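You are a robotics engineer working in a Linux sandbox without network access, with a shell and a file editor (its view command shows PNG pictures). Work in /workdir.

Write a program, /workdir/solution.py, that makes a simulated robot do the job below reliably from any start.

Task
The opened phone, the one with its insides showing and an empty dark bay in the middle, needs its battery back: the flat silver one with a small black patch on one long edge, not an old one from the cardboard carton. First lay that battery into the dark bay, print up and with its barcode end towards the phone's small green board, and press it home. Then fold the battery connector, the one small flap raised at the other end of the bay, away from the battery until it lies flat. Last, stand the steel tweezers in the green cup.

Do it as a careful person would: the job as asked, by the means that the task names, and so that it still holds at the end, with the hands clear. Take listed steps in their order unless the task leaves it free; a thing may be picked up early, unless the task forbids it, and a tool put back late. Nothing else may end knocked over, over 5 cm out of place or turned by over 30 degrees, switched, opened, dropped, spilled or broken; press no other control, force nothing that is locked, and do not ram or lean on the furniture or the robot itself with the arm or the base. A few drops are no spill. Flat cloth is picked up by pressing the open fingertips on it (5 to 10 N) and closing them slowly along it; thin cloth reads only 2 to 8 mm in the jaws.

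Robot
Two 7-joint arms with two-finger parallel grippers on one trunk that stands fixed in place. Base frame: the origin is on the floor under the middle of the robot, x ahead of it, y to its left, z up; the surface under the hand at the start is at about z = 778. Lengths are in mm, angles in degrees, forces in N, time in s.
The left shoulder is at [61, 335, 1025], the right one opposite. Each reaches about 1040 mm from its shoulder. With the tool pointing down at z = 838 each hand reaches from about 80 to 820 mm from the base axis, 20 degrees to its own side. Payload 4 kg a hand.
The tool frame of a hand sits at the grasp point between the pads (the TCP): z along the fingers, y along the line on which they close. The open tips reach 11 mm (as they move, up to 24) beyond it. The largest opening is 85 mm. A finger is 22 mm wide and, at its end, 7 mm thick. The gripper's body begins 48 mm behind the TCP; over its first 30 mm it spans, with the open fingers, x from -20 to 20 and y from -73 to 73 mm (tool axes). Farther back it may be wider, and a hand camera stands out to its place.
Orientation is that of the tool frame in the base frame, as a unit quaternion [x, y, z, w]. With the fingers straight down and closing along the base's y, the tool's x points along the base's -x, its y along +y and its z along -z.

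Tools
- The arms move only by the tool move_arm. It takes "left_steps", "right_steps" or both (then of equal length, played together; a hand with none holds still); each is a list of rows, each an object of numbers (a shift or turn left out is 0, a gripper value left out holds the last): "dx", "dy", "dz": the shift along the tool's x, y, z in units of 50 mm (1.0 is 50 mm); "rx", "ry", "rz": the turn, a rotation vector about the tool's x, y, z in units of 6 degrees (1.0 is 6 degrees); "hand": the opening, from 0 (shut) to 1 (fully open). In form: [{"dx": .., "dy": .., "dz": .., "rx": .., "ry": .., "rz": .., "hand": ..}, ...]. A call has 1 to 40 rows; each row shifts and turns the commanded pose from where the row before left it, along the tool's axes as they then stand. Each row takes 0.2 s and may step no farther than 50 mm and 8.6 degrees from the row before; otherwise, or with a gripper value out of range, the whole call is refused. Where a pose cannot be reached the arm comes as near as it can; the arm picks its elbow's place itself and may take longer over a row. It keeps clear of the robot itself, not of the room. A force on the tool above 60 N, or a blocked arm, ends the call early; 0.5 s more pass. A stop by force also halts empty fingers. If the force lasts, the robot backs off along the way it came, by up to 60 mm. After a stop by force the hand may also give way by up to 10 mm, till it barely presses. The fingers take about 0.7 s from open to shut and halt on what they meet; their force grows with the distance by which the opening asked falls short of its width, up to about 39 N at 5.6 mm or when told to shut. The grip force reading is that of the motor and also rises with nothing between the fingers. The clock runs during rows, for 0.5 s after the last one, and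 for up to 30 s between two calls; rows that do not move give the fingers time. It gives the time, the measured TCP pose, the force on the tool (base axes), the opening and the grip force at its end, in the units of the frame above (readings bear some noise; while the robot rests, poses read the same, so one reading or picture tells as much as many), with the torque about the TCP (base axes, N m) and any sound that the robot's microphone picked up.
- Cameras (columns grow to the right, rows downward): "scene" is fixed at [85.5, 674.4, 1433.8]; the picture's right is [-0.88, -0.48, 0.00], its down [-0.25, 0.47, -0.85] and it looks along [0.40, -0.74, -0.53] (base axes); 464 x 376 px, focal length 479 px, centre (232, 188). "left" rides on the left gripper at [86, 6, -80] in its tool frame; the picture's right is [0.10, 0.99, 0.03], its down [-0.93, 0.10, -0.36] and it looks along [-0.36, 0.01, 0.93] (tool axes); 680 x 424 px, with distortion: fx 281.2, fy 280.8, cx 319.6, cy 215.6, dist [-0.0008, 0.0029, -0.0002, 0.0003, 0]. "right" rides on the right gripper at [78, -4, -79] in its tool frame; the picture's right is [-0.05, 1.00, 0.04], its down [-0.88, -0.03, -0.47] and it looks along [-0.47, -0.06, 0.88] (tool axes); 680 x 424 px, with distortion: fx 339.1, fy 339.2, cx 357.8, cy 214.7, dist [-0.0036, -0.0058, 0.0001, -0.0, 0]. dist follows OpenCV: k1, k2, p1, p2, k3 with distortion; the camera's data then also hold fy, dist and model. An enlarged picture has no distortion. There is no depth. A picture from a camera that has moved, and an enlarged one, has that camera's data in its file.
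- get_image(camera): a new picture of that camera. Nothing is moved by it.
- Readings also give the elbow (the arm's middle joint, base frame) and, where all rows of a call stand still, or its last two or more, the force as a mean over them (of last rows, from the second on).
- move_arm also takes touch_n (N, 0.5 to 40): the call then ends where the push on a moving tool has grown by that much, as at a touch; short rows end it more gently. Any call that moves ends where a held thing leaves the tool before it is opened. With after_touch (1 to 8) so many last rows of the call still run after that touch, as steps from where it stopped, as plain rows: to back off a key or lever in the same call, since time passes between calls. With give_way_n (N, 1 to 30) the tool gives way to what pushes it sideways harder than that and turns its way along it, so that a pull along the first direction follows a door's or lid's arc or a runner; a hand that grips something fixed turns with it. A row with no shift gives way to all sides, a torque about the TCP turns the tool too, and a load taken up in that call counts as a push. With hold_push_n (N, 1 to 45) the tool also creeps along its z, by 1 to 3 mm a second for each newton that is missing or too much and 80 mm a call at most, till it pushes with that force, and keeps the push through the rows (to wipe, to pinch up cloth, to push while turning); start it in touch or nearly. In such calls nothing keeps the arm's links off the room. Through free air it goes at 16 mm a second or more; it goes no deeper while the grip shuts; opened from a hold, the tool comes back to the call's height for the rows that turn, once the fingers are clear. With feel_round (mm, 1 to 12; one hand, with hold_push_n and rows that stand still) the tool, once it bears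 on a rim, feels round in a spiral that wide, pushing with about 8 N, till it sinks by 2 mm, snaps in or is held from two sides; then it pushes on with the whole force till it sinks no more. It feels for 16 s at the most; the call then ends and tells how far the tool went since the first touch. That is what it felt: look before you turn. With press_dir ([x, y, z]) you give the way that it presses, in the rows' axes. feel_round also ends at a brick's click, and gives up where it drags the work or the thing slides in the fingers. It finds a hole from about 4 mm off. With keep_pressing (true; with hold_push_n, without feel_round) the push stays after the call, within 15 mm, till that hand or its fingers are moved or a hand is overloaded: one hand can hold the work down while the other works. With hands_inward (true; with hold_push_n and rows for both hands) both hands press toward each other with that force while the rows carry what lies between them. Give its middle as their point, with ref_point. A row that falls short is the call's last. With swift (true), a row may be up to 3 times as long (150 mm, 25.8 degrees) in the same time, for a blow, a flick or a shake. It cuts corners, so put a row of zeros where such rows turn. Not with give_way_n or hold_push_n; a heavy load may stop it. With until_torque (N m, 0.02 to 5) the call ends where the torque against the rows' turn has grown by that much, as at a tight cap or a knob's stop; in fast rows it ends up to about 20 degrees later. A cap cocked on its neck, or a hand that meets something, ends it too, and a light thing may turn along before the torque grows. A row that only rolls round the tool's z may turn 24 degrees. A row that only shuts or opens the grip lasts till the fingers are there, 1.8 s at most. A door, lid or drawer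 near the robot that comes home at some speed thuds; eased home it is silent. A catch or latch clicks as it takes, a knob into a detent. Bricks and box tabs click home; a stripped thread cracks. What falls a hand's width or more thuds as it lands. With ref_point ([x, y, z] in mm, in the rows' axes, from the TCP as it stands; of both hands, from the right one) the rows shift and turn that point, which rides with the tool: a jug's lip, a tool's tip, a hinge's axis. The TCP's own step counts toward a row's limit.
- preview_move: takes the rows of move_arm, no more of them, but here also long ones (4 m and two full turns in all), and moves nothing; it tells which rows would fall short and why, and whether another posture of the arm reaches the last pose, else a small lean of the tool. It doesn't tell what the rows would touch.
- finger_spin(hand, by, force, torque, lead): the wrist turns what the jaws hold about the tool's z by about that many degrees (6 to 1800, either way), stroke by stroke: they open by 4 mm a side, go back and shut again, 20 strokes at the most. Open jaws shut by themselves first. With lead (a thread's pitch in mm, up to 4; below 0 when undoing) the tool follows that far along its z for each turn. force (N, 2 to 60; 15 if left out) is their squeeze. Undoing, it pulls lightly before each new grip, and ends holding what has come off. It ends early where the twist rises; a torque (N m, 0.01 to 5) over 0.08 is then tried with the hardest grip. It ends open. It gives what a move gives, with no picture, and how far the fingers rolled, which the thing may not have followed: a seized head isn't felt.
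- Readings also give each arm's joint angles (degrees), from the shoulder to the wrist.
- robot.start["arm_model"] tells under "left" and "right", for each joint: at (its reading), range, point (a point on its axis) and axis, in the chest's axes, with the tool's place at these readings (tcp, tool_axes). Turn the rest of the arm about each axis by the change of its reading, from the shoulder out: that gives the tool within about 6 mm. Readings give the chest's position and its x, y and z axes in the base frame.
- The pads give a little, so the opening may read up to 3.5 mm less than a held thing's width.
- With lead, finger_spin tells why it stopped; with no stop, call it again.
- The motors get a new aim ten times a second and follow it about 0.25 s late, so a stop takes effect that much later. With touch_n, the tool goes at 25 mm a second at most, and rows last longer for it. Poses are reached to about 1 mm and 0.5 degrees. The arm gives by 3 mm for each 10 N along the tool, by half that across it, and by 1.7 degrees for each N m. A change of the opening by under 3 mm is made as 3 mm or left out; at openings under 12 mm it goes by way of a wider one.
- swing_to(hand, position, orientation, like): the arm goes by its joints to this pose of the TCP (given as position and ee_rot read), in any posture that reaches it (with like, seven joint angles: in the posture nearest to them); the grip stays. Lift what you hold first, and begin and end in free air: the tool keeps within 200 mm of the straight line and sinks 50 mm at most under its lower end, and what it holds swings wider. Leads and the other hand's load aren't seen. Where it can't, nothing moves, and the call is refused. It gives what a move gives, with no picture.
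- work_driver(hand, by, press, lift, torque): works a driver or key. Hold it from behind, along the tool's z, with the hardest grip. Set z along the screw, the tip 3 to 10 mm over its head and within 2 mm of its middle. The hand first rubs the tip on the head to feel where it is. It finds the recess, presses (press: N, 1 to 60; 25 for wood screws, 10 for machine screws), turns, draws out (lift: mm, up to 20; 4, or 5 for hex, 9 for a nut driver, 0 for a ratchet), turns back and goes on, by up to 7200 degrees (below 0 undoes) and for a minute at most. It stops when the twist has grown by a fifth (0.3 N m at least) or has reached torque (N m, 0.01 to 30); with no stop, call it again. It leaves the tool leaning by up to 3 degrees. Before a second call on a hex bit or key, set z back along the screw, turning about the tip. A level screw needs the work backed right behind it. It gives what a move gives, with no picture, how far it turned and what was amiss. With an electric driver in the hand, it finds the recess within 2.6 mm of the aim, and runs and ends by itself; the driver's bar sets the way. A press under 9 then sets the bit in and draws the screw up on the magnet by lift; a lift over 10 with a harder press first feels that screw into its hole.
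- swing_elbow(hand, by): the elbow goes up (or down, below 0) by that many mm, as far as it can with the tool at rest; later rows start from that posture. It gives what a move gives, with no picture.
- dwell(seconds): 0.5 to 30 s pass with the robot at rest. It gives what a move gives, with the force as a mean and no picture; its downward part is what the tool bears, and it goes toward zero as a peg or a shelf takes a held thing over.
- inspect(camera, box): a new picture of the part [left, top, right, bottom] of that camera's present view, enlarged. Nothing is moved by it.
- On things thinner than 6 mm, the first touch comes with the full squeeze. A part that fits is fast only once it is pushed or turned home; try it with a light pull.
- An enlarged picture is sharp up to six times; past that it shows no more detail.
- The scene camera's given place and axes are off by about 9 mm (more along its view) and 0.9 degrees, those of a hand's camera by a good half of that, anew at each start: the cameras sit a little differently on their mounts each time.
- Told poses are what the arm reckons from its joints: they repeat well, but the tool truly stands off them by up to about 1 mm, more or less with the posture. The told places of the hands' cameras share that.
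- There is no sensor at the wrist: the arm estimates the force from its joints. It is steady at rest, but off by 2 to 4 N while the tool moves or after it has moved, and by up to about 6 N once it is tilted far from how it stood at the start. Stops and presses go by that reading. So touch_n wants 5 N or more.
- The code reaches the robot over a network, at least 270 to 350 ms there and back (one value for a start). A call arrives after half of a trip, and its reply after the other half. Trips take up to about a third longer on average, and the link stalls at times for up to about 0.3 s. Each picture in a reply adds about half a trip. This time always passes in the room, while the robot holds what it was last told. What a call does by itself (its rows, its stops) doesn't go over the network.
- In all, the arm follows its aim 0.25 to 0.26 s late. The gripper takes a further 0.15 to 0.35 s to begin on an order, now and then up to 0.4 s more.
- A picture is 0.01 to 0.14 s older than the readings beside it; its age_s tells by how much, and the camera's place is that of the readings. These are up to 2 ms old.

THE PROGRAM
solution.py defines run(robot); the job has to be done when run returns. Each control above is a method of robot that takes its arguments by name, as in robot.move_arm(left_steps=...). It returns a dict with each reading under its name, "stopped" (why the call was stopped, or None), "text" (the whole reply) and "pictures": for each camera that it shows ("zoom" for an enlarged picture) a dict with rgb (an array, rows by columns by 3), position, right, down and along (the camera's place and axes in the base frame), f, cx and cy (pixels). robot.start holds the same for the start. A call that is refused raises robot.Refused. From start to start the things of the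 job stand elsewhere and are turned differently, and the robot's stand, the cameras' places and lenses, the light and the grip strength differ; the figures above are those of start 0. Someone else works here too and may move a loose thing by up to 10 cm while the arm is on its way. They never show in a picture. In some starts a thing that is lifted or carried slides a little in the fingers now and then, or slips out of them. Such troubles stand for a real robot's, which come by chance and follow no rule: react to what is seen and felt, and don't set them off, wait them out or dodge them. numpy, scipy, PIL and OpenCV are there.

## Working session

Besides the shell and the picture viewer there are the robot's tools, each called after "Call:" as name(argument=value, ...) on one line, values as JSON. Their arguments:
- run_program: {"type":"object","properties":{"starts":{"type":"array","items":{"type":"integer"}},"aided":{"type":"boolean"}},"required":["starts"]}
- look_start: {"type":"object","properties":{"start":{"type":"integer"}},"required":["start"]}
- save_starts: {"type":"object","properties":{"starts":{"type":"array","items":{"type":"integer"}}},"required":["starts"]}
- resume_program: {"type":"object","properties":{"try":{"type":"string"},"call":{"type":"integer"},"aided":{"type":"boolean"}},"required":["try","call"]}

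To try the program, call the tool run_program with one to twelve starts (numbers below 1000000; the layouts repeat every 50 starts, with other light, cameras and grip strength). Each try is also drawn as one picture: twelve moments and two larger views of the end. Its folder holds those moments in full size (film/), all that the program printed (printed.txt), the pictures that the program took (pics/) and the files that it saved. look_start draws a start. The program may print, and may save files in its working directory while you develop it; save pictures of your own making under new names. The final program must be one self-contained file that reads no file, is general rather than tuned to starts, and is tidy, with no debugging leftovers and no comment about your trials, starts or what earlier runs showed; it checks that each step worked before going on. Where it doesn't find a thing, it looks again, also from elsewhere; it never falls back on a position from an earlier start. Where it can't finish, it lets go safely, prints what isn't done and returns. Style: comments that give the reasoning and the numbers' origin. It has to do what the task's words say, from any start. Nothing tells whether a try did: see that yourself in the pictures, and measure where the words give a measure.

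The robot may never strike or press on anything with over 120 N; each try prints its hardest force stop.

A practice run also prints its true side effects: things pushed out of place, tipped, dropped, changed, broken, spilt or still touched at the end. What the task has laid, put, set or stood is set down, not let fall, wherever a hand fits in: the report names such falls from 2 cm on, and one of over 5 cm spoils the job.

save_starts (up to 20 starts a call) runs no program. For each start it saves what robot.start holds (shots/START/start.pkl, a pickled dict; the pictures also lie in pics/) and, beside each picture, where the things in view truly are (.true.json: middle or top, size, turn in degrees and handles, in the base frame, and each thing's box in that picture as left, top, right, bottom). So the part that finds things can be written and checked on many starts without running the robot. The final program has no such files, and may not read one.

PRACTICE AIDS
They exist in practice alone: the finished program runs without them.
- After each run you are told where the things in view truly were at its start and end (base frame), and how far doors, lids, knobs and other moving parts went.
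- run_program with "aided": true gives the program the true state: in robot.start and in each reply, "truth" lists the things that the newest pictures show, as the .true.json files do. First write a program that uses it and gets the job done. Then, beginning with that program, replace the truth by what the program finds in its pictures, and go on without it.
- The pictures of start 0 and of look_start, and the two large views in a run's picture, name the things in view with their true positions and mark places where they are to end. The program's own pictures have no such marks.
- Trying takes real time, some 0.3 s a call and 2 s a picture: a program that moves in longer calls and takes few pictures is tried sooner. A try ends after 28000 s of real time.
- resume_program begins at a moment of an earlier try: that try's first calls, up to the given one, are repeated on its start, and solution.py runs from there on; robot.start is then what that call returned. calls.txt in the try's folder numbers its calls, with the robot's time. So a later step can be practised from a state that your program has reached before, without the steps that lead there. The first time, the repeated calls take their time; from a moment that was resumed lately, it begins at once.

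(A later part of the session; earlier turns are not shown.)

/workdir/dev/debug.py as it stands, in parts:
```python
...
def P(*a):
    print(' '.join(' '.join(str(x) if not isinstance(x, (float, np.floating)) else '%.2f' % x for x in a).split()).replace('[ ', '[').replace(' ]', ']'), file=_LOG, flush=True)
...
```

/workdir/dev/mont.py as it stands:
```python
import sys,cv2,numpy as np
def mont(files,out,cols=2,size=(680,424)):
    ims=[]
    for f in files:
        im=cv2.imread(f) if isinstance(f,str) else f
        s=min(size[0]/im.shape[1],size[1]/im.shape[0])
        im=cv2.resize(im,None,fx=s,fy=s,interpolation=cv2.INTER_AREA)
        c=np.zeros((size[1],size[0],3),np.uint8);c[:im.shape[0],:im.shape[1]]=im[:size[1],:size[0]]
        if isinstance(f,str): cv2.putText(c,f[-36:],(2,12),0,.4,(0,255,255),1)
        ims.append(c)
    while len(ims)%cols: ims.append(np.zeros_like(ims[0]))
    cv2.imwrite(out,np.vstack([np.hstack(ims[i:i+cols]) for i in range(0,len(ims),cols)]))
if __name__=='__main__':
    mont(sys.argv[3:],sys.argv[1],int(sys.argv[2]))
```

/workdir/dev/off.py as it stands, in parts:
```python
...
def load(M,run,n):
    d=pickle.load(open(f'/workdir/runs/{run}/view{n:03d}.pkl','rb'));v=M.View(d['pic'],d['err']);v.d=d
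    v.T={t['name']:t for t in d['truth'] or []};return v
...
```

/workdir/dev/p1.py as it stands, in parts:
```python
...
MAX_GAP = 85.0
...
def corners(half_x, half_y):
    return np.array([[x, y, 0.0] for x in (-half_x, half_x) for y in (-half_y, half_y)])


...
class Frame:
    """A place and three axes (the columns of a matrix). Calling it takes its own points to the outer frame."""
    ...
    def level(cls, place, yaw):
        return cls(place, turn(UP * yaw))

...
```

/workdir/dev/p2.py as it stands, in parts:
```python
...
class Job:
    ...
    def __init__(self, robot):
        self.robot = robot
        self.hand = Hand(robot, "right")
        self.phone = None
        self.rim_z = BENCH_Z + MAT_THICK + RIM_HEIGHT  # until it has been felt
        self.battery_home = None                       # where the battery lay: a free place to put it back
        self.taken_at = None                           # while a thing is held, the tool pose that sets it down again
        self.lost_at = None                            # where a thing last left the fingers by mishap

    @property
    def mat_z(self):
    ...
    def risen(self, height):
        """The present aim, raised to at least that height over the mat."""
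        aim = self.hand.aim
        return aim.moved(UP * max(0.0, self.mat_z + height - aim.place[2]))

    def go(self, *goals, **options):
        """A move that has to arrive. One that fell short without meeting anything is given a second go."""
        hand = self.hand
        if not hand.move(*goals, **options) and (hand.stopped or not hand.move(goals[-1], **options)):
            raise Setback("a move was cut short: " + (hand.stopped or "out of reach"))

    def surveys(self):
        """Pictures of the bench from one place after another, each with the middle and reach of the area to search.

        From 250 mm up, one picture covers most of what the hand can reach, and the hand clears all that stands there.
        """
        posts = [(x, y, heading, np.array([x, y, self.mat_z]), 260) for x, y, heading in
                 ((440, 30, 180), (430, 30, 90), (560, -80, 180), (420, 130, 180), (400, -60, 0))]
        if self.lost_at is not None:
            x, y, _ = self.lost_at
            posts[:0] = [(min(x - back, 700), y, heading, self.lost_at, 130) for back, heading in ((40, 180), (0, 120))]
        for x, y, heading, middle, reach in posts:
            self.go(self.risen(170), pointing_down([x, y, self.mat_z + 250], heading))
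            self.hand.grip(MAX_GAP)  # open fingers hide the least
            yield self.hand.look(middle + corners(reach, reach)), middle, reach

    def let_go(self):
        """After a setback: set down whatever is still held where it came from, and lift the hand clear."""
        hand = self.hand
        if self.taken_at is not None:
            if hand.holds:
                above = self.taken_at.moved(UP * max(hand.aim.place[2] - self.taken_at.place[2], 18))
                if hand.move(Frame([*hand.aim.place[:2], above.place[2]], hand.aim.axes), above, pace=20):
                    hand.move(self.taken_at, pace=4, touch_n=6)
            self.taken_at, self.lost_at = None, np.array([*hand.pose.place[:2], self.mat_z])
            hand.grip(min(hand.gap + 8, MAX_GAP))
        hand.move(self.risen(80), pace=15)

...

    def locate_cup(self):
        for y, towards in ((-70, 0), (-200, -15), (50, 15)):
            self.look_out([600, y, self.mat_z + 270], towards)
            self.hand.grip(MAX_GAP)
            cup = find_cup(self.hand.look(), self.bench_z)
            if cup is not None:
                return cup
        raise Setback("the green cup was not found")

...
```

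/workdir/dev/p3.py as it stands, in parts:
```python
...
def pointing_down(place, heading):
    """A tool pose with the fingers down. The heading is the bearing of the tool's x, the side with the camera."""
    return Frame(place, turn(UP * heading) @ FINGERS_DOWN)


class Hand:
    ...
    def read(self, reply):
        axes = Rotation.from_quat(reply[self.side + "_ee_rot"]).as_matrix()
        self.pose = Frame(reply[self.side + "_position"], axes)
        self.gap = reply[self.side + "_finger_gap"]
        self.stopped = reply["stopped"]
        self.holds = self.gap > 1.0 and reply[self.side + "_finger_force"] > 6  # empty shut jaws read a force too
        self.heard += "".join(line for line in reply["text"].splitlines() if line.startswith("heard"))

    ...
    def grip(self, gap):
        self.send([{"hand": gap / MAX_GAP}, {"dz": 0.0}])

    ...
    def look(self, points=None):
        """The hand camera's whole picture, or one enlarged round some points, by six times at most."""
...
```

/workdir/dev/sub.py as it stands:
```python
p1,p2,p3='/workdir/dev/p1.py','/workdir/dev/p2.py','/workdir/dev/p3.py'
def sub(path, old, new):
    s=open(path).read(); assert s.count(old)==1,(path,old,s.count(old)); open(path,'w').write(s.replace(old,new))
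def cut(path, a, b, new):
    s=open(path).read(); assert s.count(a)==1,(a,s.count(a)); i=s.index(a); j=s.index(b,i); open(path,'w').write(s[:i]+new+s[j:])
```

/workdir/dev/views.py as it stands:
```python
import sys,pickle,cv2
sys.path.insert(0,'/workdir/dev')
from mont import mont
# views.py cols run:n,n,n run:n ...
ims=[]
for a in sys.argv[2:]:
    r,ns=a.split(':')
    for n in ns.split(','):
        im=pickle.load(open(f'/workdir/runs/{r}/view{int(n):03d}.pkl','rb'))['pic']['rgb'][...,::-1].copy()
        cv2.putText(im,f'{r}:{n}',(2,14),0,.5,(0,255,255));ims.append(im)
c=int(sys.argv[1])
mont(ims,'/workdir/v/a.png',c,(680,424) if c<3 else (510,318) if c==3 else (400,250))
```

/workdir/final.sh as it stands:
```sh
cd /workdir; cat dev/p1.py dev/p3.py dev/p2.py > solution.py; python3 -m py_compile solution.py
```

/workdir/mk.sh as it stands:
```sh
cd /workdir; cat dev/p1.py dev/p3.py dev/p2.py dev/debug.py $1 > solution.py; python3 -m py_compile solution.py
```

```bash
cd /workdir; dev/lg 023_start1012 175 | head -48 | grep -v "^match_sketch"; echo; dev/lg 023_start70017 175| sed -n '/== stand_tw/,/== pick_tw/p' | grep -v match_tw;  python3 - <<'E'
import pickle,glob
for r in ('020_start12','020_start16','015_start2'):
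    last=None
    for f in sorted(glob.glob(f'runs/{r}/view*.pkl')):
        for t in pickle.load(open(f,'rb'))['truth'] or []:
            if t['name']=='thin tape roll' and (t['centre'],t['yaw'])!=last: last=(t['centre'],t['yaw']);print(r,f[-7:],last)
E
```

```text
#2 l t4 [379.6, 450.3, 1149.3] F [0.0, -0.3, -0.4] g 85.20 0.10
== calibrate 0
#4 r t7 [440.6, 29.3, 1030.1] F [-0.3, 0.9, -0.7] g 85.20 0.10
#5 r t8 [440.1, 29.6, 1030.6] F [-0.5, 0.6, -0.9] g 85.20 0.10
fit_phone view8 <330.00 87.00 786.60 y-90.00 t0.00> -> None
fit_phone view9 <606.79 -92.32 786.60 y-100.00 t0.00> -> None
fit_phone view10 <587.02 -86.55 786.60 y-115.00 t0.00> -> None
fit_phone view11 <350.57 90.03 786.60 y-70.00 t0.00> -> None
#12 r t16 [429.7, 30.3, 1030.7] F [1.4, 1.4, -0.6] g 85.20 0.00
#13 r t18 [429.7, 30.2, 1030.5] F [1.3, 1.4, -0.6] g 85.20 0.00
fit_phone view15 <623.00 -58.50 786.60 y-90.00 t0.00> -> None
fit_phone view16 <588.53 -89.96 786.60 y-110.00 t0.00> -> None
fit_phone view17 <427.40 141.99 786.60 y-15.00 t0.00> -> None
fit_phone view18 <659.59 -54.04 786.60 y-70.00 t0.00> -> None
#19 r t26 [559.1, -80.7, 1030.0] F [-0.3, 1.2, -1.1] g 85.20 0.10
#20 r t27 [559.0, -80.6, 1030.3] F [-0.3, 1.1, -1.2] g 85.20 0.20
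fit_phone view22 <616.99 -94.02 786.60 y-95.00 t0.00> -> None
fit_phone view23 <594.39 -89.32 786.60 y-110.00 t0.00> -> None
fit_phone view24 <640.05 -96.35 786.60 y-80.00 t0.00> -> None
fit_phone view25 <645.31 74.17 786.60 y75.00 t0.00> -> None
#26 r t33 [419.4, 129.8, 1030.9] F [-0.5, 1.5, -1.2] g 85.20 0.00
#27 r t34 [419.5, 129.7, 1031.1] F [-0.5, 1.5, -1.2] g 85.20 0.10
fit_phone view29 <313.58 89.62 786.60 y-95.00 t0.00> -> None
fit_phone view30 <337.24 89.19 786.60 y-75.00 t0.00> -> None
fit_phone view31 <597.64 -93.37 786.60 y-175.00 t0.00> -> None
fit_phone view32 <589.14 -88.00 786.60 y-110.00 t0.00> -> None
#33 r t45 [399.8, -59.6, 1030.7] F [0.0, 1.6, -1.4] g 85.20 0.20
#34 r t46 [400.2, -60.5, 1030.9] F [-0.7, 1.9, -1.2] g 85.20 0.00
fit_phone view36 <330.50 88.50 786.60 y-90.00 t0.00> -> <327.45 89.96 784.27 y-91.40 t0.00>
#37 r t55 [327.5, 19.2, 937.0] F [1.0, 1.2, 0.4] g 85.20 0.10
fit_mount <327.45 89.96 784.27 y-91.40 t0.00> -> (array([0. , 0.07, -2.09, 0.13, 0.01, 0.01]), <328.46 88.38 786.02 y-91.32 t0.00>)
#39 r t57 [328.4, 88.1, 871.4] F [0.3, 0.7, -0.3] g 85.20 0.10
fit_mount <328.46 88.38 786.02 y-91.32 t0.00> -> (array([0.01, 0.07, -2.1 , 0.15, 0.11, -0.11]), <328.16 88.72 786.02 y-91.19 t0.00>)
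#41 r t61 [328.2, 43.3, 872.3] F [-0.6, 1.5, -1.0] g 85.20 0.00
fit_mount <328.16 88.72 786.02 y-91.19 t0.00> -> (array([0.59, 0.42, -1.39, 0.17, 0.09, -0.11]), <328.69 89.29 785.45 y-91.20 t0.00>)
#43 r t65 [329.5, 88.8, 871.3] F [-1.0, 1.0, -0.8] g 85.20 0.20
fit_mount <328.69 89.29 785.45 y-91.20 t0.00> -> (array([0.53, 0.37, -1.47, 0.12, 0.07, -0.11]), <328.70 89.13 785.51 y-91.22 t0.00>)
#45 r t69 [328.8, 89.7, 842.1] F [-0.3, 0.2, 0.3] g 85.20 0.00
fit_mount <328.70 89.13 785.51 y-91.22 t0.00> -> (array([0.5 , 0.42, -1.26, 0.15, 0.09, -0.14]), <328.70 89.21 785.34 y-91.18 t0.00>)
#47 r t71 [329.4, 88.9, 824.3] F [-0.7, 0.9, 0.1] g 66.30 0.10
fit_phone view48 <328.70 89.21 785.34 y-91.18 t0.00> -> <328.69 89.66 785.51 y-91.20 t0.00>
#49 r t76 [328.5, 89.2, 801.2] F [1.2, 1.2, 1.3] g 66.30 0.10 stopped in row 17 (right hand): TOUCH's li
fit_phone view50 <328.69 89.66 785.51 y-91.20 t0.00> -> <328.61 89.66 785.53 y-91.22 t0.00>

== stand_tweezers 0
#94 r t161 [599.9, -70.5, 1048.8] F [-0.2, -1.3, -2.5] g 85.10 0.00
#95 r t162 [599.7, -70.0, 1048.6] F [0.0, -1.2, -2.4] g 85.10 0.10
find_cup view96 -> None
#97 r t165 [599.9, -200.1, 1048.8] F [-0.2, -0.6, -1.7] g 85.10 0.00
#98 r t166 [599.9, -199.8, 1048.6] F [-0.3, -0.6, -1.8] g 85.10 0.10
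find_cup view99 -> None
#100 r t170 [600.1, 50.4, 1048.6] F [-0.4, -1.3, -0.2] g 85.10 0.10
#101 r t171 [600.4, 50.1, 1048.8] F [0.6, -0.8, 1.0] g 85.10 0.00
find_cup view102 -> [922.65 138.27 775.87]
#103 r t174 [440.0, 29.9, 1028.6] F [1.0, 0.2, -1.2] g 85.10 0.10
#104 r t175 [440.2, 29.9, 1028.8] F [1.3, 0.4, -1.0] g 85.10 0.00
== pick_tweezers <442.93 -75.43 778.87 y23.25 t0.00> False {'along': 36}
020_start12 007.pkl ([532.0, -72.0, 790.0], -114.0)
020_start16 070.pkl ([674.0, -67.0, 795.0], -72.0)
015_start2 142.pkl ([671.0, -131.0, 801.0], -121.0)
```

```bash
cd /workdir; dev/lg 023_start1012 250 | grep "^match_sketch" | head -5; python3 dev/views.py 2 023_start1012:7,8,14,28,29,36
```

```text
match_sketch view7 -> [(0.60, <330.00 87.00 786.60 y-90.00 t0.00>), (0.53, <606.79 -92.32 786.60 y-100.00 t0.00>), (0.48, <587.02 -86.55 786.60 y-115.00 t0.00>), (0.47, <350.57 90.03 786.60 y-70.00 t0.00>)]
match_sketch view14 -> [(0.50, <623.00 -58.50 786.60 y-90.00 t0.00>), (0.49, <588.53 -89.96 786.60 y-110.00 t0.00>), (0.46, <427.40 141.99 786.60 y-15.00 t0.00>), (0.44, <659.59 -54.04 786.60 y-70.00 t0.00>)]
match_sketch view21 -> [(0.53, <616.99 -94.02 786.60 y-95.00 t0.00>), (0.51, <594.39 -89.32 786.60 y-110.00 t0.00>), (0.49, <640.05 -96.35 786.60 y-80.00 t0.00>), (0.43, <645.31 74.17 786.60 y75.00 t0.00>)]
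match_sketch view28 -> [(0.58, <313.58 89.62 786.60 y-95.00 t0.00>), (0.50, <337.24 89.19 786.60 y-75.00 t0.00>), (0.47, <597.64 -93.37 786.60 y-175.00 t0.00>), (0.47, <589.14 -88.00 786.60 y-110.00 t0.00>)]
match_sketch view35 -> [(0.59, <330.50 88.50 786.60 y-90.00 t0.00>), (0.48, <352.20 91.81 786.60 y-70.00 t0.00>), (0.46, <307.95 96.42 786.60 y-110.00 t0.00>), (0.42, <477.00 -141.00 786.60 y90.00 t0.00>)]
```

View /workdir/v/a.png

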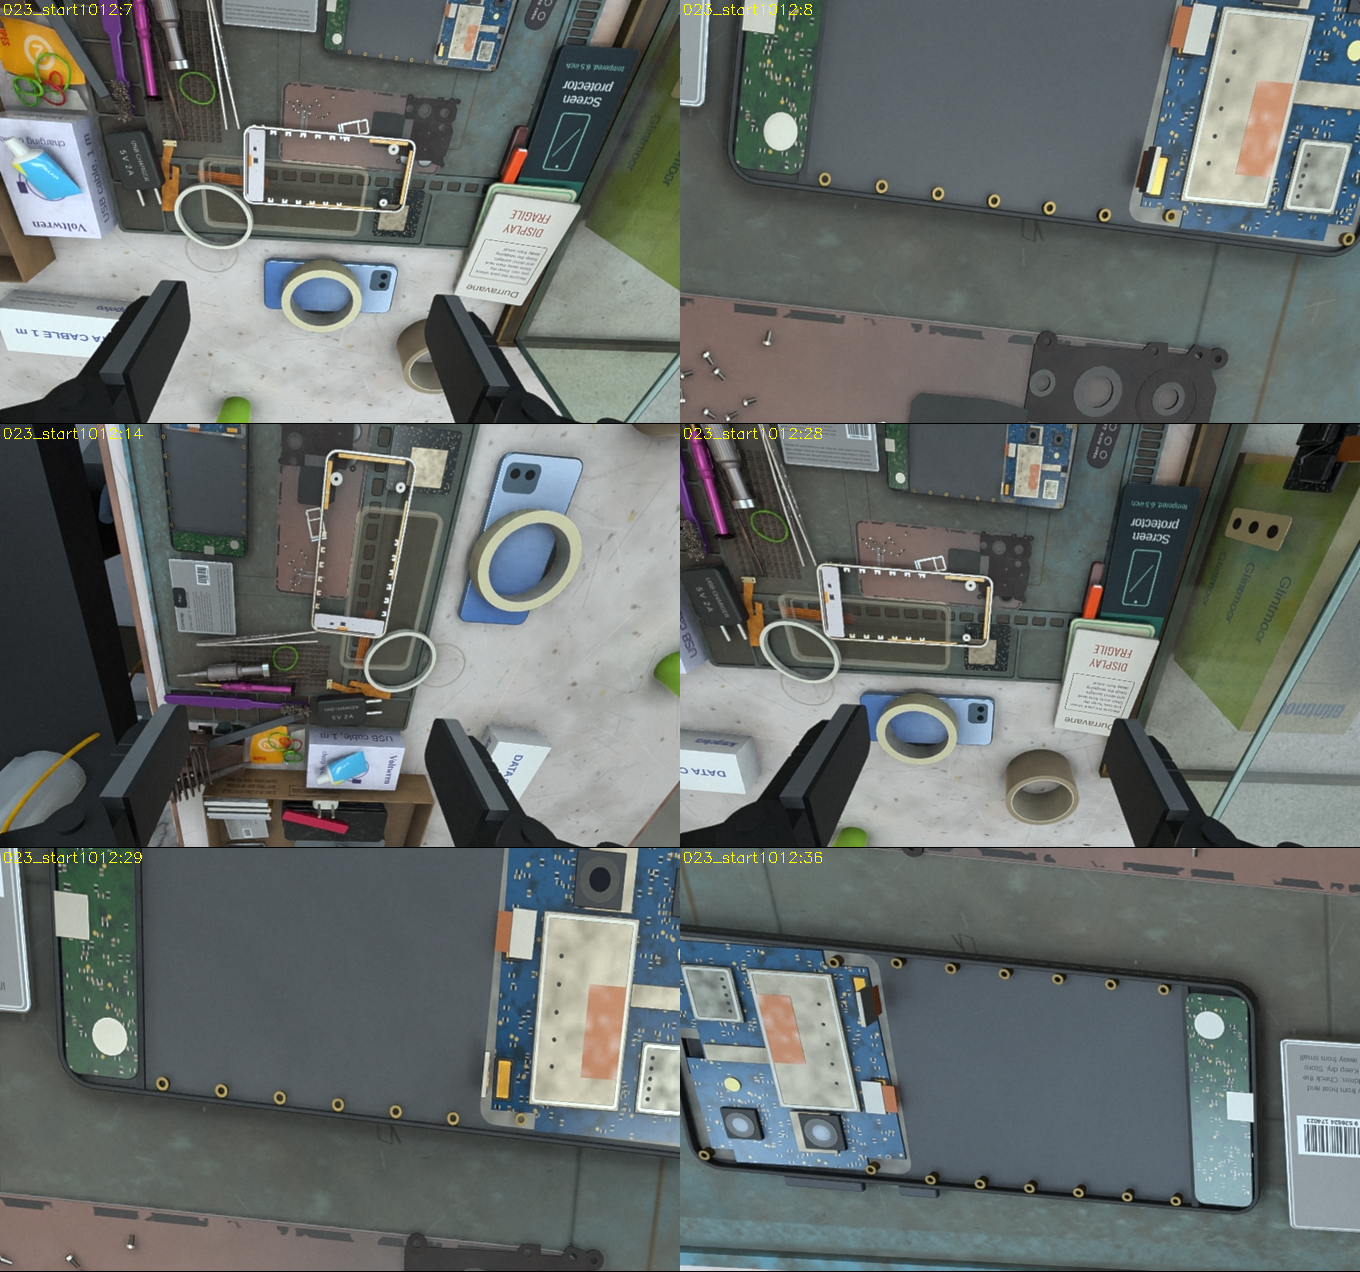

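```bash
cd /workdir; python3 - <<'E'
import re,glob,numpy as np,json
for r in sorted(glob.glob('runs/02[0-3]_*')):
    s=open(r+'/log.txt').read()
    f=lambda m:np.array([float(x) for x in m])
    pat=r'<(\S+) (\S+) (\S+) y(\S+) t'
    b=f(re.search('== pick_battery '+pat,s).groups());p=f(re.findall(r'fit_phone.*-> '+pat,s[:s.index('== lay_b')])[-1]);t=f(re.search('== pick_tweezers '+pat,s).groups())
    a=np.radians(p[3]);R=np.array([[np.cos(a),np.sin(a)],[-np.sin(a),np.cos(a)]])
    sc=re.findall(r'match_tweezers.*?-> \[\(np.float32\((\S{4})',s)
    print(r[5:],(R@(b-p)[:2]).round(),round((b[3]-p[3]+90)%360-90),(R@(t-p)[:2]).round(),sc)
E
```

```text
020_start10 [105.  -6.] 182 [168. -13.] ['0.90', '0.93', '0.93', '0.90']
020_start12 [106.  -8.] 182 [158. -16.] ['0.89', '0.95', '0.94', '0.91']
020_start13 [108.  -5.] 189 [173. -17.] ['0.79', '0.92', '0.94', '0.91']
020_start14 [111.  -9.] 194 [175. -13.] ['0.88', '0.92', '0.93', '0.92', '0.92', '0.95', '0.94', '0.92']
020_start15 [106.  -8.] 182 [179. -18.] ['0.90', '0.92', '0.94', '0.91']
020_start16 [106.  -8.] -1 [169. -18.] ['0.86', '0.91', '0.95', '0.93']
020_start17 [106.  -7.] 182 [171. -28.] ['0.85', '0.93', '0.95', '0.91']
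020_start8 [106.  -8.] -2 [178. -12.] ['0.87', '0.91', '0.95', '0.87']
022_start18 [105. -10.] -4 [181. -21.] ['0.80', '0.89', '0.95', '0.93']
022_start19 [104.  -5.] 179 [172. -20.] ['0.81', '0.92', '0.94', '0.92']
022_start50 [106.  -8.] -1 [169. -20.] ['0.94', '0.92', '0.93', '0.93']
022_start51 [111.  -8.] 12 [173. -17.] ['0.81', '0.92', '0.94', '0.92']
022_start53 [106.  -8.] 182 [177. -17.] ['0.81', '0.92', '0.93', '0.91']
022_start54 [105.  -8.] 180 [166. -28.] ['0.82', '0.93', '0.94', '0.92']
022_start55 [106. -11.] 179 [174. -16.] ['0.86', '0.91', '0.96', '0.94']
022_start59 [108.  -9.] 189 [170. -17.] ['0.85', '0.89', '0.93', '0.92']
023_start1010 [106.  -7.] 182 [167. -11.] ['0.85', '0.91', '0.93', '0.92']
023_start1011 [105. -11.] 178 [170.  -8.] ['0.90', '0.91', '0.95', '0.92']
023_start1012 [107.  -7.] 182 [160. -16.] ['0.88', '0.95', '0.94', '0.91']
023_start1013 [109.  -5.] 189 [174. -18.] ['0.92', '0.92', '0.94', '0.91']
023_start1014 [111.  -9.] 194 [176. -14.] ['0.89', '0.92', '0.94', '0.93']
023_start52 [105.  -9.] 179 [178. -14.] ['0.81', '0.90', '0.94', '0.91']
023_start56 [107.  -8.] 3 [171. -15.] ['0.82', '0.87', '0.94', '0.91']
023_start57 [107. -10.] 182 [170. -18.] ['0.83', '0.90', '0.94', '0.92']
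023_start58 [106.  -9.] -2 [178. -12.] ['0.81', '0.92', '0.95', '0.92']
023_start70015 [106.  -8.] 182 [179. -17.] ['0.83', '0.92', '0.94', '0.93']
023_start70016 [106.  -8.] -1 [169. -18.] ['0.92', '0.91', '0.95', '0.92']
023_start70017 [106.  -7.] 182 [171. -28.] ['0.80', '0.93', '0.94', '0.93']
```

```bash
cd /workdir/dev; cat > /tmp/e.py <<'E'
from sub import *
cut(p2,"    def surveys(self):","    def let_go(self):",'''    def surveys(self):
        """Pictures of the bench from one place after another, each with the middle and reach of the area to search.

        From 250 mm up the hand clears all that stands there, and sees from 100 mm behind it to 300 mm ahead.
        The places overlap and the headings differ, since fingers and glare hide something in every picture.
        """
        posts = [(x, y, heading, np.array([x, y, self.mat_z]), 260) for x, y, heading in
                 ((420, 30, 180), (350, 0, 180), (430, 100, 90), (400, -60, 0), (560, -80, 180), (420, 130, 180))]
        if self.lost_at is not None:
            x, y, _ = self.lost_at
            posts[:0] = [(min(x - back, 700), y, heading, self.lost_at, 130) for back, heading in ((40, 180), (0, 120))]
        for x, y, heading, middle, reach in posts:
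            self.go(self.risen(170), pointing_down([x, y, self.mat_z + 250], heading + self.survey_turn))
            self.hand.grip(MAX_GAP)  # open fingers hide the least
            yield self.hand.look(middle + corners(reach, reach)), middle, reach
        self.survey_turn = (self.survey_turn + 15) % 45  # nothing found: the next search is to get other views

''')
sub(p2,"""        self.lost_at = None                            # where a thing last left the fingers by mishap
""","""        self.lost_at = None                            # where a thing last left the fingers by mishap
        self.survey_turn = 0
""")
sub(p2,"""    def locate_cup(self):
        for y, towards in ((-70, 0), (-200, -15), (50, 15)):
""","""    def locate_cup(self):
        for y, towards in ((-70, 0), (-70, 25), (-70, -25), (50, 15), (-200, -15)):  # a finger may be in the way
""")
E
PYTHONPATH=. python3 /tmp/e.py
cat > x5.py <<'E'

# experiment: emulate "someone moved it" by shifting the program's belief once at several moments
_done = set()
def _once(k):
    if k in _done: return False
    _done.add(k); P('SHIFT', k); print('shift', k); return True
def _after(name, fn):
    f = getattr(Job, name)
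    def g(self, *a, **k):
        r = f(self, *a, **k)
        return fn(self, r) if _once(name) else r
    setattr(Job, name, g)
def _ph(dx, dy, dyaw):
    def fn(self, r):
        self.phone = self.phone * Frame.level([dx, dy, 0], dyaw); return r
    return fn
_after('search_phone', _ph(40, 30, 10))
_after('pick_battery', _ph(20, -35, 12))
_after('lay_battery', _ph(10, -60, 0))
_after('press_battery', _ph(30, -70, 5))
_after('locate_cup', lambda s, r: r + [-50, 80, 0])
_after('locate_tweezers', lambda s, r: (r[0] * Frame.level([-20, 70, 0], -15), r[1]))
E
cd ..; bash mk.sh dev/x5.py
```

```text
(no output)
```

Call:
run_program(starts=[112,117,109])

```text
start 112: the program ran to its end; ended at 471 s after 246 calls; force stops 0; side effects: none; picture: runs/024_start112/film.png
truly, at the start (base frame, mm): opened phone middle [329.0, 110.0, 781.0], turned -91.0 degrees; battery connector middle [352.0, 130.0, 790.0], turned to 88.8 degrees (shut 0.0, open 100.0); steel tweezers middle [372.0, -56.0, 783.0], turned 7.0 degrees; green cup middle [870.0, -62.0, 811.0], turned -70.0 degrees; taped camera module middle [311.0, 312.0, 895.0], turned 1.0 degrees; carded battery middle [397.0, 434.0, 940.0], turned -146.0 degrees; lens sticker strip middle [359.0, 316.0, 859.0], turned 1.0 degrees; green display box middle [413.0, 382.0, 885.0], turned -89.0 degrees; blue sticker middle [263.0, 315.0, 865.0], turned 1.0 degrees; green display box middle [413.0, 383.0, 846.0], turned -89.0 degrees; screen protector pack middle [425.0, 274.0, 789.0], turned -88.0 degrees; flux pen middle [466.0, 230.0, 791.0], turned -1.0 degrees; wooden-handled pry stick middle [452.0, 230.0, 782.0], turned -2.0 degrees; green display box middle [413.0, 383.0, 807.0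], turned -89.0 degrees; pry card middle [308.0, 215.0, 779.0], turned -9.0 degrees; main board middle [331.0, 159.0, 783.0], turned -90.0 degrees
truly, at the end (base frame, mm): opened phone middle [329.0, 111.0, 781.0], turned -91.0 degrees; battery connector middle [352.0, 136.0, 784.0], turned to -0.0 degrees (shut 0.0, open 100.0); steel tweezers middle [885.0, -61.0, 836.0], turned -163.0 degrees; green cup middle [870.0, -63.0, 811.0], turned -69.0 degrees; carded battery middle [397.0, 434.0, 940.0], turned -146.0 degrees; thin tape roll middle [532.0, -72.0, 790.0], turned -114.0 degrees; green display box middle [413.0, 382.0, 885.0], turned -89.0 degrees; masking tape roll middle [628.0, 51.0, 795.0], turned -89.0 degrees; ribbon cable middle [490.0, -52.0, 781.0], turned -92.0 degrees; clear phone case middle [505.0, 1.0, 785.0], turned -90.0 degrees; charging flex cable middle [492.0, -118.0, 782.0], turned -89.0 degrees; glue tube middle [480.0, -215.0, 817.0], turned 17.0 degrees; black charger middle [483.0, -142.0, 788.0], turned 11.0 degrees; blue phone middle [623.0, 60.0, 780.0], turned -89.0 degrees; phone middle frame middle [469.0, 45.0, 792.0], turned -91.0 degrees; taped camera module middle [311.0, 312.0, 895.0], turned 1.0 degrees
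truly, parts that move: battery connector turns from 0 (shut) to 100 (open) degrees: 88.8 at the start, -0 to 88.8 on the way, -0 at the end; grey screwdriver swivel cap turns from 0 (shut) to 360 (open) degrees: 0 at the start, 0 to 0 on the way, 0 at the end; steel tweezers leg turns from 0 (shut) to 5 (open) degrees: -0 at the start, -0 to 5.1 on the way, -0 at the end; pink screwdriver swivel cap turns from 0 (shut) to 360 (open) degrees: 0.1 at the start, 0.1 to 0.1 on the way, 0.1 at the end; display connector turns from 0 (shut) to 100 (open) degrees: -0 at the start, -0 to -0 on the way, -0 at the end; phone power key slides from 0 (shut) to 1 (open) mm: -0 at the start, -0 to -0 on the way, -0 at the end; phone volume key slides from 0 (shut) to 1 (open) mm: -0 at the start, -0 to -0 on the way, -0 at the end; sim tray catch slides from 0 (shut) to 1 (open) mm: -0 at the start, -0 to -0 on the way, -0 at the end
shift search_phone
setback: the phone was not seen from enough sides
shift pick_battery
setback: the phone is no longer where it was
setback: a move was cut short: stopped in row 15 (right hand): the held thing left the tool; the commanded pose is now the measured one
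setback: the phone is no longer where it was
setback: the phone is no longer where it was
shift lay_battery
setback: the battery was not felt in the bay
setback: the phone is no longer where it was
shift press_battery
setback: the phone is no longer where it was
setback: the connector has not clicked flat
shift locate_cup
shift locate_tweezers
setback: the tweezers are no longer where they were

start 117: the program ran to its end; ended at 593 s after 308 calls; force stops 0; side effects: none; picture: runs/024_start117/film.png
truly, at the start (base frame, mm): opened phone middle [455.0, 118.0, 783.0], turned -86.0 degrees; battery connector middle [475.0, 140.0, 791.0], turned to 96.0 degrees (shut 0.0, open 100.0); steel tweezers middle [500.0, -46.0, 784.0], turned 21.0 degrees; green cup middle [922.0, 137.0, 812.0], turned 124.0 degrees; carded battery middle [487.0, 461.0, 942.0], turned -142.0 degrees; green display box middle [510.0, 397.0, 892.0], turned -83.0 degrees; taped camera module middle [416.0, 317.0, 897.0], turned 6.0 degrees; lens sticker strip middle [463.0, 326.0, 860.0], turned 6.0 degrees; green display box middle [510.0, 398.0, 851.0], turned -83.0 degrees; blue sticker middle [368.0, 315.0, 866.0], turned 6.0 degrees; green display box middle [510.0, 398.0, 810.0], turned -84.0 degrees; display box middle [499.0, 403.0, 783.0], turned -84.0 degrees; screen protector pack middle [533.0, 291.0, 790.0], turned -82.0 degrees; soldering iron middle [422.0, -230.0, 851.0], turned -167.0 degrees; touch panel box middle [478.0, 509.0, 787.0], turned 96.0 degrees; flux pen middle [578.0, 251.0, 792.0], turned 5.0 degrees
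truly, at the end (base frame, mm): opened phone middle [456.0, 118.0, 783.0], turned -85.0 degrees; battery connector middle [475.0, 146.0, 785.0], turned to -0.0 degrees (shut 0.0, open 100.0); steel tweezers middle [937.0, 140.0, 838.0], turned -154.0 degrees; green cup middle [922.0, 137.0, 812.0], turned 124.0 degrees; carded battery middle [487.0, 461.0, 942.0], turned -142.0 degrees; glue tube middle [638.0, -190.0, 820.0], turned 23.0 degrees; black charger middle [634.0, -118.0, 790.0], turned 16.0 degrees; pink screwdriver swivel cap middle [563.0, -103.0, 787.0], turned to 0.2 degrees (shut 0.0, open 360.0); thin tape roll middle [677.0, -85.0, 795.0], turned -90.0 degrees; grey screwdriver swivel cap middle [530.0, -78.0, 789.0], turned to 0.0 degrees (shut 0.0, open 360.0); charging flex cable middle [640.0, -92.0, 783.0], turned -84.0 degrees; ribbon cable middle [631.0, -27.0, 783.0], turned -87.0 degrees; rubber band middle [548.0, -65.0, 781.0], turned -84.0 degrees; pink precision screwdriver middle [505.0, -109.0, 787.0], turned -174.0 degrees; metal spudger middle [527.0, -98.0, 781.0], turned -165.0 degrees; phone middle frame middle [601.0, 67.0, 794.0], turned -85.0 degrees
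truly, parts that move: battery connector turns from 0 (shut) to 100 (open) degrees: 96 at the start, -0 to 96 on the way, -0 at the end; steel tweezers leg turns from 0 (shut) to 5 (open) degrees: -0 at the start, -0 to 5.1 on the way, 5.1 at the end; grey screwdriver swivel cap turns from 0 (shut) to 360 (open) degrees: 0 at the start, 0 to 0 on the way, 0 at the end; phone power key slides from 0 (shut) to 1 (open) mm: -0 at the start, -0 to -0 on the way, -0 at the end; display connector turns from 0 (shut) to 100 (open) degrees: -0 at the start, -0 to -0 on the way, -0 at the end; phone volume key slides from 0 (shut) to 1 (open) mm: -0 at the start, -0 to -0 on the way, -0 at the end; pink screwdriver swivel cap turns from 0 (shut) to 360 (open) degrees: 0.1 at the start, 0.1 to 0.2 on the way, 0.2 at the end; sim tray catch slides from 0 (shut) to 1 (open) mm: -0 at the start, -0 to -0 on the way, -0 at the end
shift search_phone
setback: the phone was not seen from enough sides
shift pick_battery
setback: the phone is no longer where it was
setback: a move was cut short: stopped in row 8 (right hand): the held thing left the tool; the commanded pose is now the measured one
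setback: the phone is no longer where it was
setback: the phone is no longer where it was
setback: a move was cut short: stopped in row 4 (right hand): the held thing left the tool; the commanded pose is now the measured one
setback: a move was cut short: stopped in row 4 (right hand): the held thing left the tool; the commanded pose is now the measured one
shift lay_battery
setback: the battery was not felt in the bay
setback: the phone is no longer where it was
shift press_battery
setback: the phone is no longer where it was
setback: the connector has not clicked flat
shift locate_cup
shift locate_tweezers
setback: the tweezers are no longer where they were

start 109: the program ran to its end; ended at 426 s after 216 calls; force stops 0; side effects: none; picture: runs/024_start109/film.png
truly, at the start (base frame, mm): opened phone middle [479.0, 91.0, 780.0], turned -95.0 degrees; battery connector middle [503.0, 110.0, 788.0], turned to 88.6 degrees (shut 0.0, open 100.0); steel tweezers middle [505.0, -76.0, 782.0], turned 13.0 degrees; green cup middle [902.0, -317.0, 809.0], turned 169.0 degrees; taped camera module middle [474.0, 294.0, 894.0], turned -3.0 degrees; blue sticker middle [427.0, 300.0, 864.0], turned -3.0 degrees; soldering iron middle [387.0, -246.0, 848.0], turned -177.0 degrees; lens sticker strip middle [523.0, 295.0, 858.0], turned -3.0 degrees; carded battery middle [561.0, 413.0, 939.0], turned -75.0 degrees; green display box middle [581.0, 357.0, 887.0], turned -93.0 degrees; phone volume key middle [445.0, 139.0, 781.0], slid to -0.0 (shut 0.0, open 1.0); pry card middle [465.0, 197.0, 778.0], turned -13.0 degrees; phone power key middle [443.0, 113.0, 781.0], slid to -0.0 (shut 0.0, open 1.0); main board middle [484.0, 140.0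, 781.0], turned -94.0 degrees; old battery middle [475.0, -294.0, 803.0], turned -3.0 degrees; soldering iron stand middle [422.0, -243.0, 815.0], turned -95.0 degrees
truly, at the end (base frame, mm): opened phone middle [479.0, 91.0, 780.0], turned -95.0 degrees; steel tweezers middle [917.0, -319.0, 835.0], turned -179.0 degrees; green cup middle [901.0, -317.0, 809.0], turned 170.0 degrees; phone middle frame middle [614.0, 17.0, 791.0], turned -95.0 degrees; thin tape roll middle [658.0, -125.0, 794.0], turned -94.0 degrees; ribbon cable middle [628.0, -82.0, 780.0], turned -96.0 degrees; clear phone case middle [646.0, -30.0, 784.0], turned -94.0 degrees; grey screwdriver swivel cap middle [519.0, -115.0, 786.0], turned to -0.0 degrees (shut 0.0, open 360.0); pink screwdriver swivel cap middle [548.0, -145.0, 785.0], turned to 0.2 degrees (shut 0.0, open 360.0); rubber band middle [539.0, -106.0, 778.0], turned -93.0 degrees; charging flex cable middle [626.0, -147.0, 781.0], turned -93.0 degrees; black charger middle [615.0, -172.0, 787.0], turned 7.0 degrees; carded battery middle [561.0, 413.0, 939.0], turned -75.0 degrees; metal spudger middle [513.0, -134.0, 778.0], turned -175.0 degrees; glue tube middle [606.0, -244.0, 817.0], turned 13.0 degrees; sim tray middle [574.0, 40.0, 780.0], turned -78.0 degrees
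truly, parts that move: battery connector turns from 0 (shut) to 100 (open) degrees: 88.6 at the start, -0 to 88.6 on the way, -0 at the end; phone volume key slides from 0 (shut) to 1 (open) mm: -0 at the start, -0 to -0 on the way, -0 at the end; phone power key slides from 0 (shut) to 1 (open) mm: -0 at the start, -0 to -0 on the way, -0 at the end; display connector turns from 0 (shut) to 100 (open) degrees: -0 at the start, -0 to -0 on the way, -0 at the end; steel tweezers leg turns from 0 (shut) to 5 (open) degrees: -0 at the start, -0 to 5.1 on the way, -0 at the end; grey screwdriver swivel cap turns from 0 (shut) to 360 (open) degrees: 0 at the start, 0 to 0 on the way, -0 at the end; sim tray catch slides from 0 (shut) to 1 (open) mm: -0 at the start, -0 to -0 on the way, -0 at the end; pink screwdriver swivel cap turns from 0 (shut) to 360 (open) degrees: 0.1 at the start, 0.1 to 0.2 on the way, 0.2 at the end
shift search_phone
setback: the phone was not seen from enough sides
shift pick_battery
setback: the phone is no longer where it was
setback: the phone is no longer where it was
shift lay_battery
setback: the battery was not felt in the bay
setback: the phone is no longer where it was
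shift press_battery
setback: the phone is no longer where it was
setback: the connector has not clicked flat
shift locate_cup
shift locate_tweezers
setback: the tweezers are no longer where they were
```

```bash
cd /workdir; bash final.sh; awk 'length>120{print FNR": "length}' solution.py; grep -n -i "truth\|pickle\|open(\|trial\|earlier run" solution.py; md5sum solution.py; cp solution.py dev/final_v1.py
```

```text
7b2b43b314d8b8f7d281b81651789904  solution.py
```

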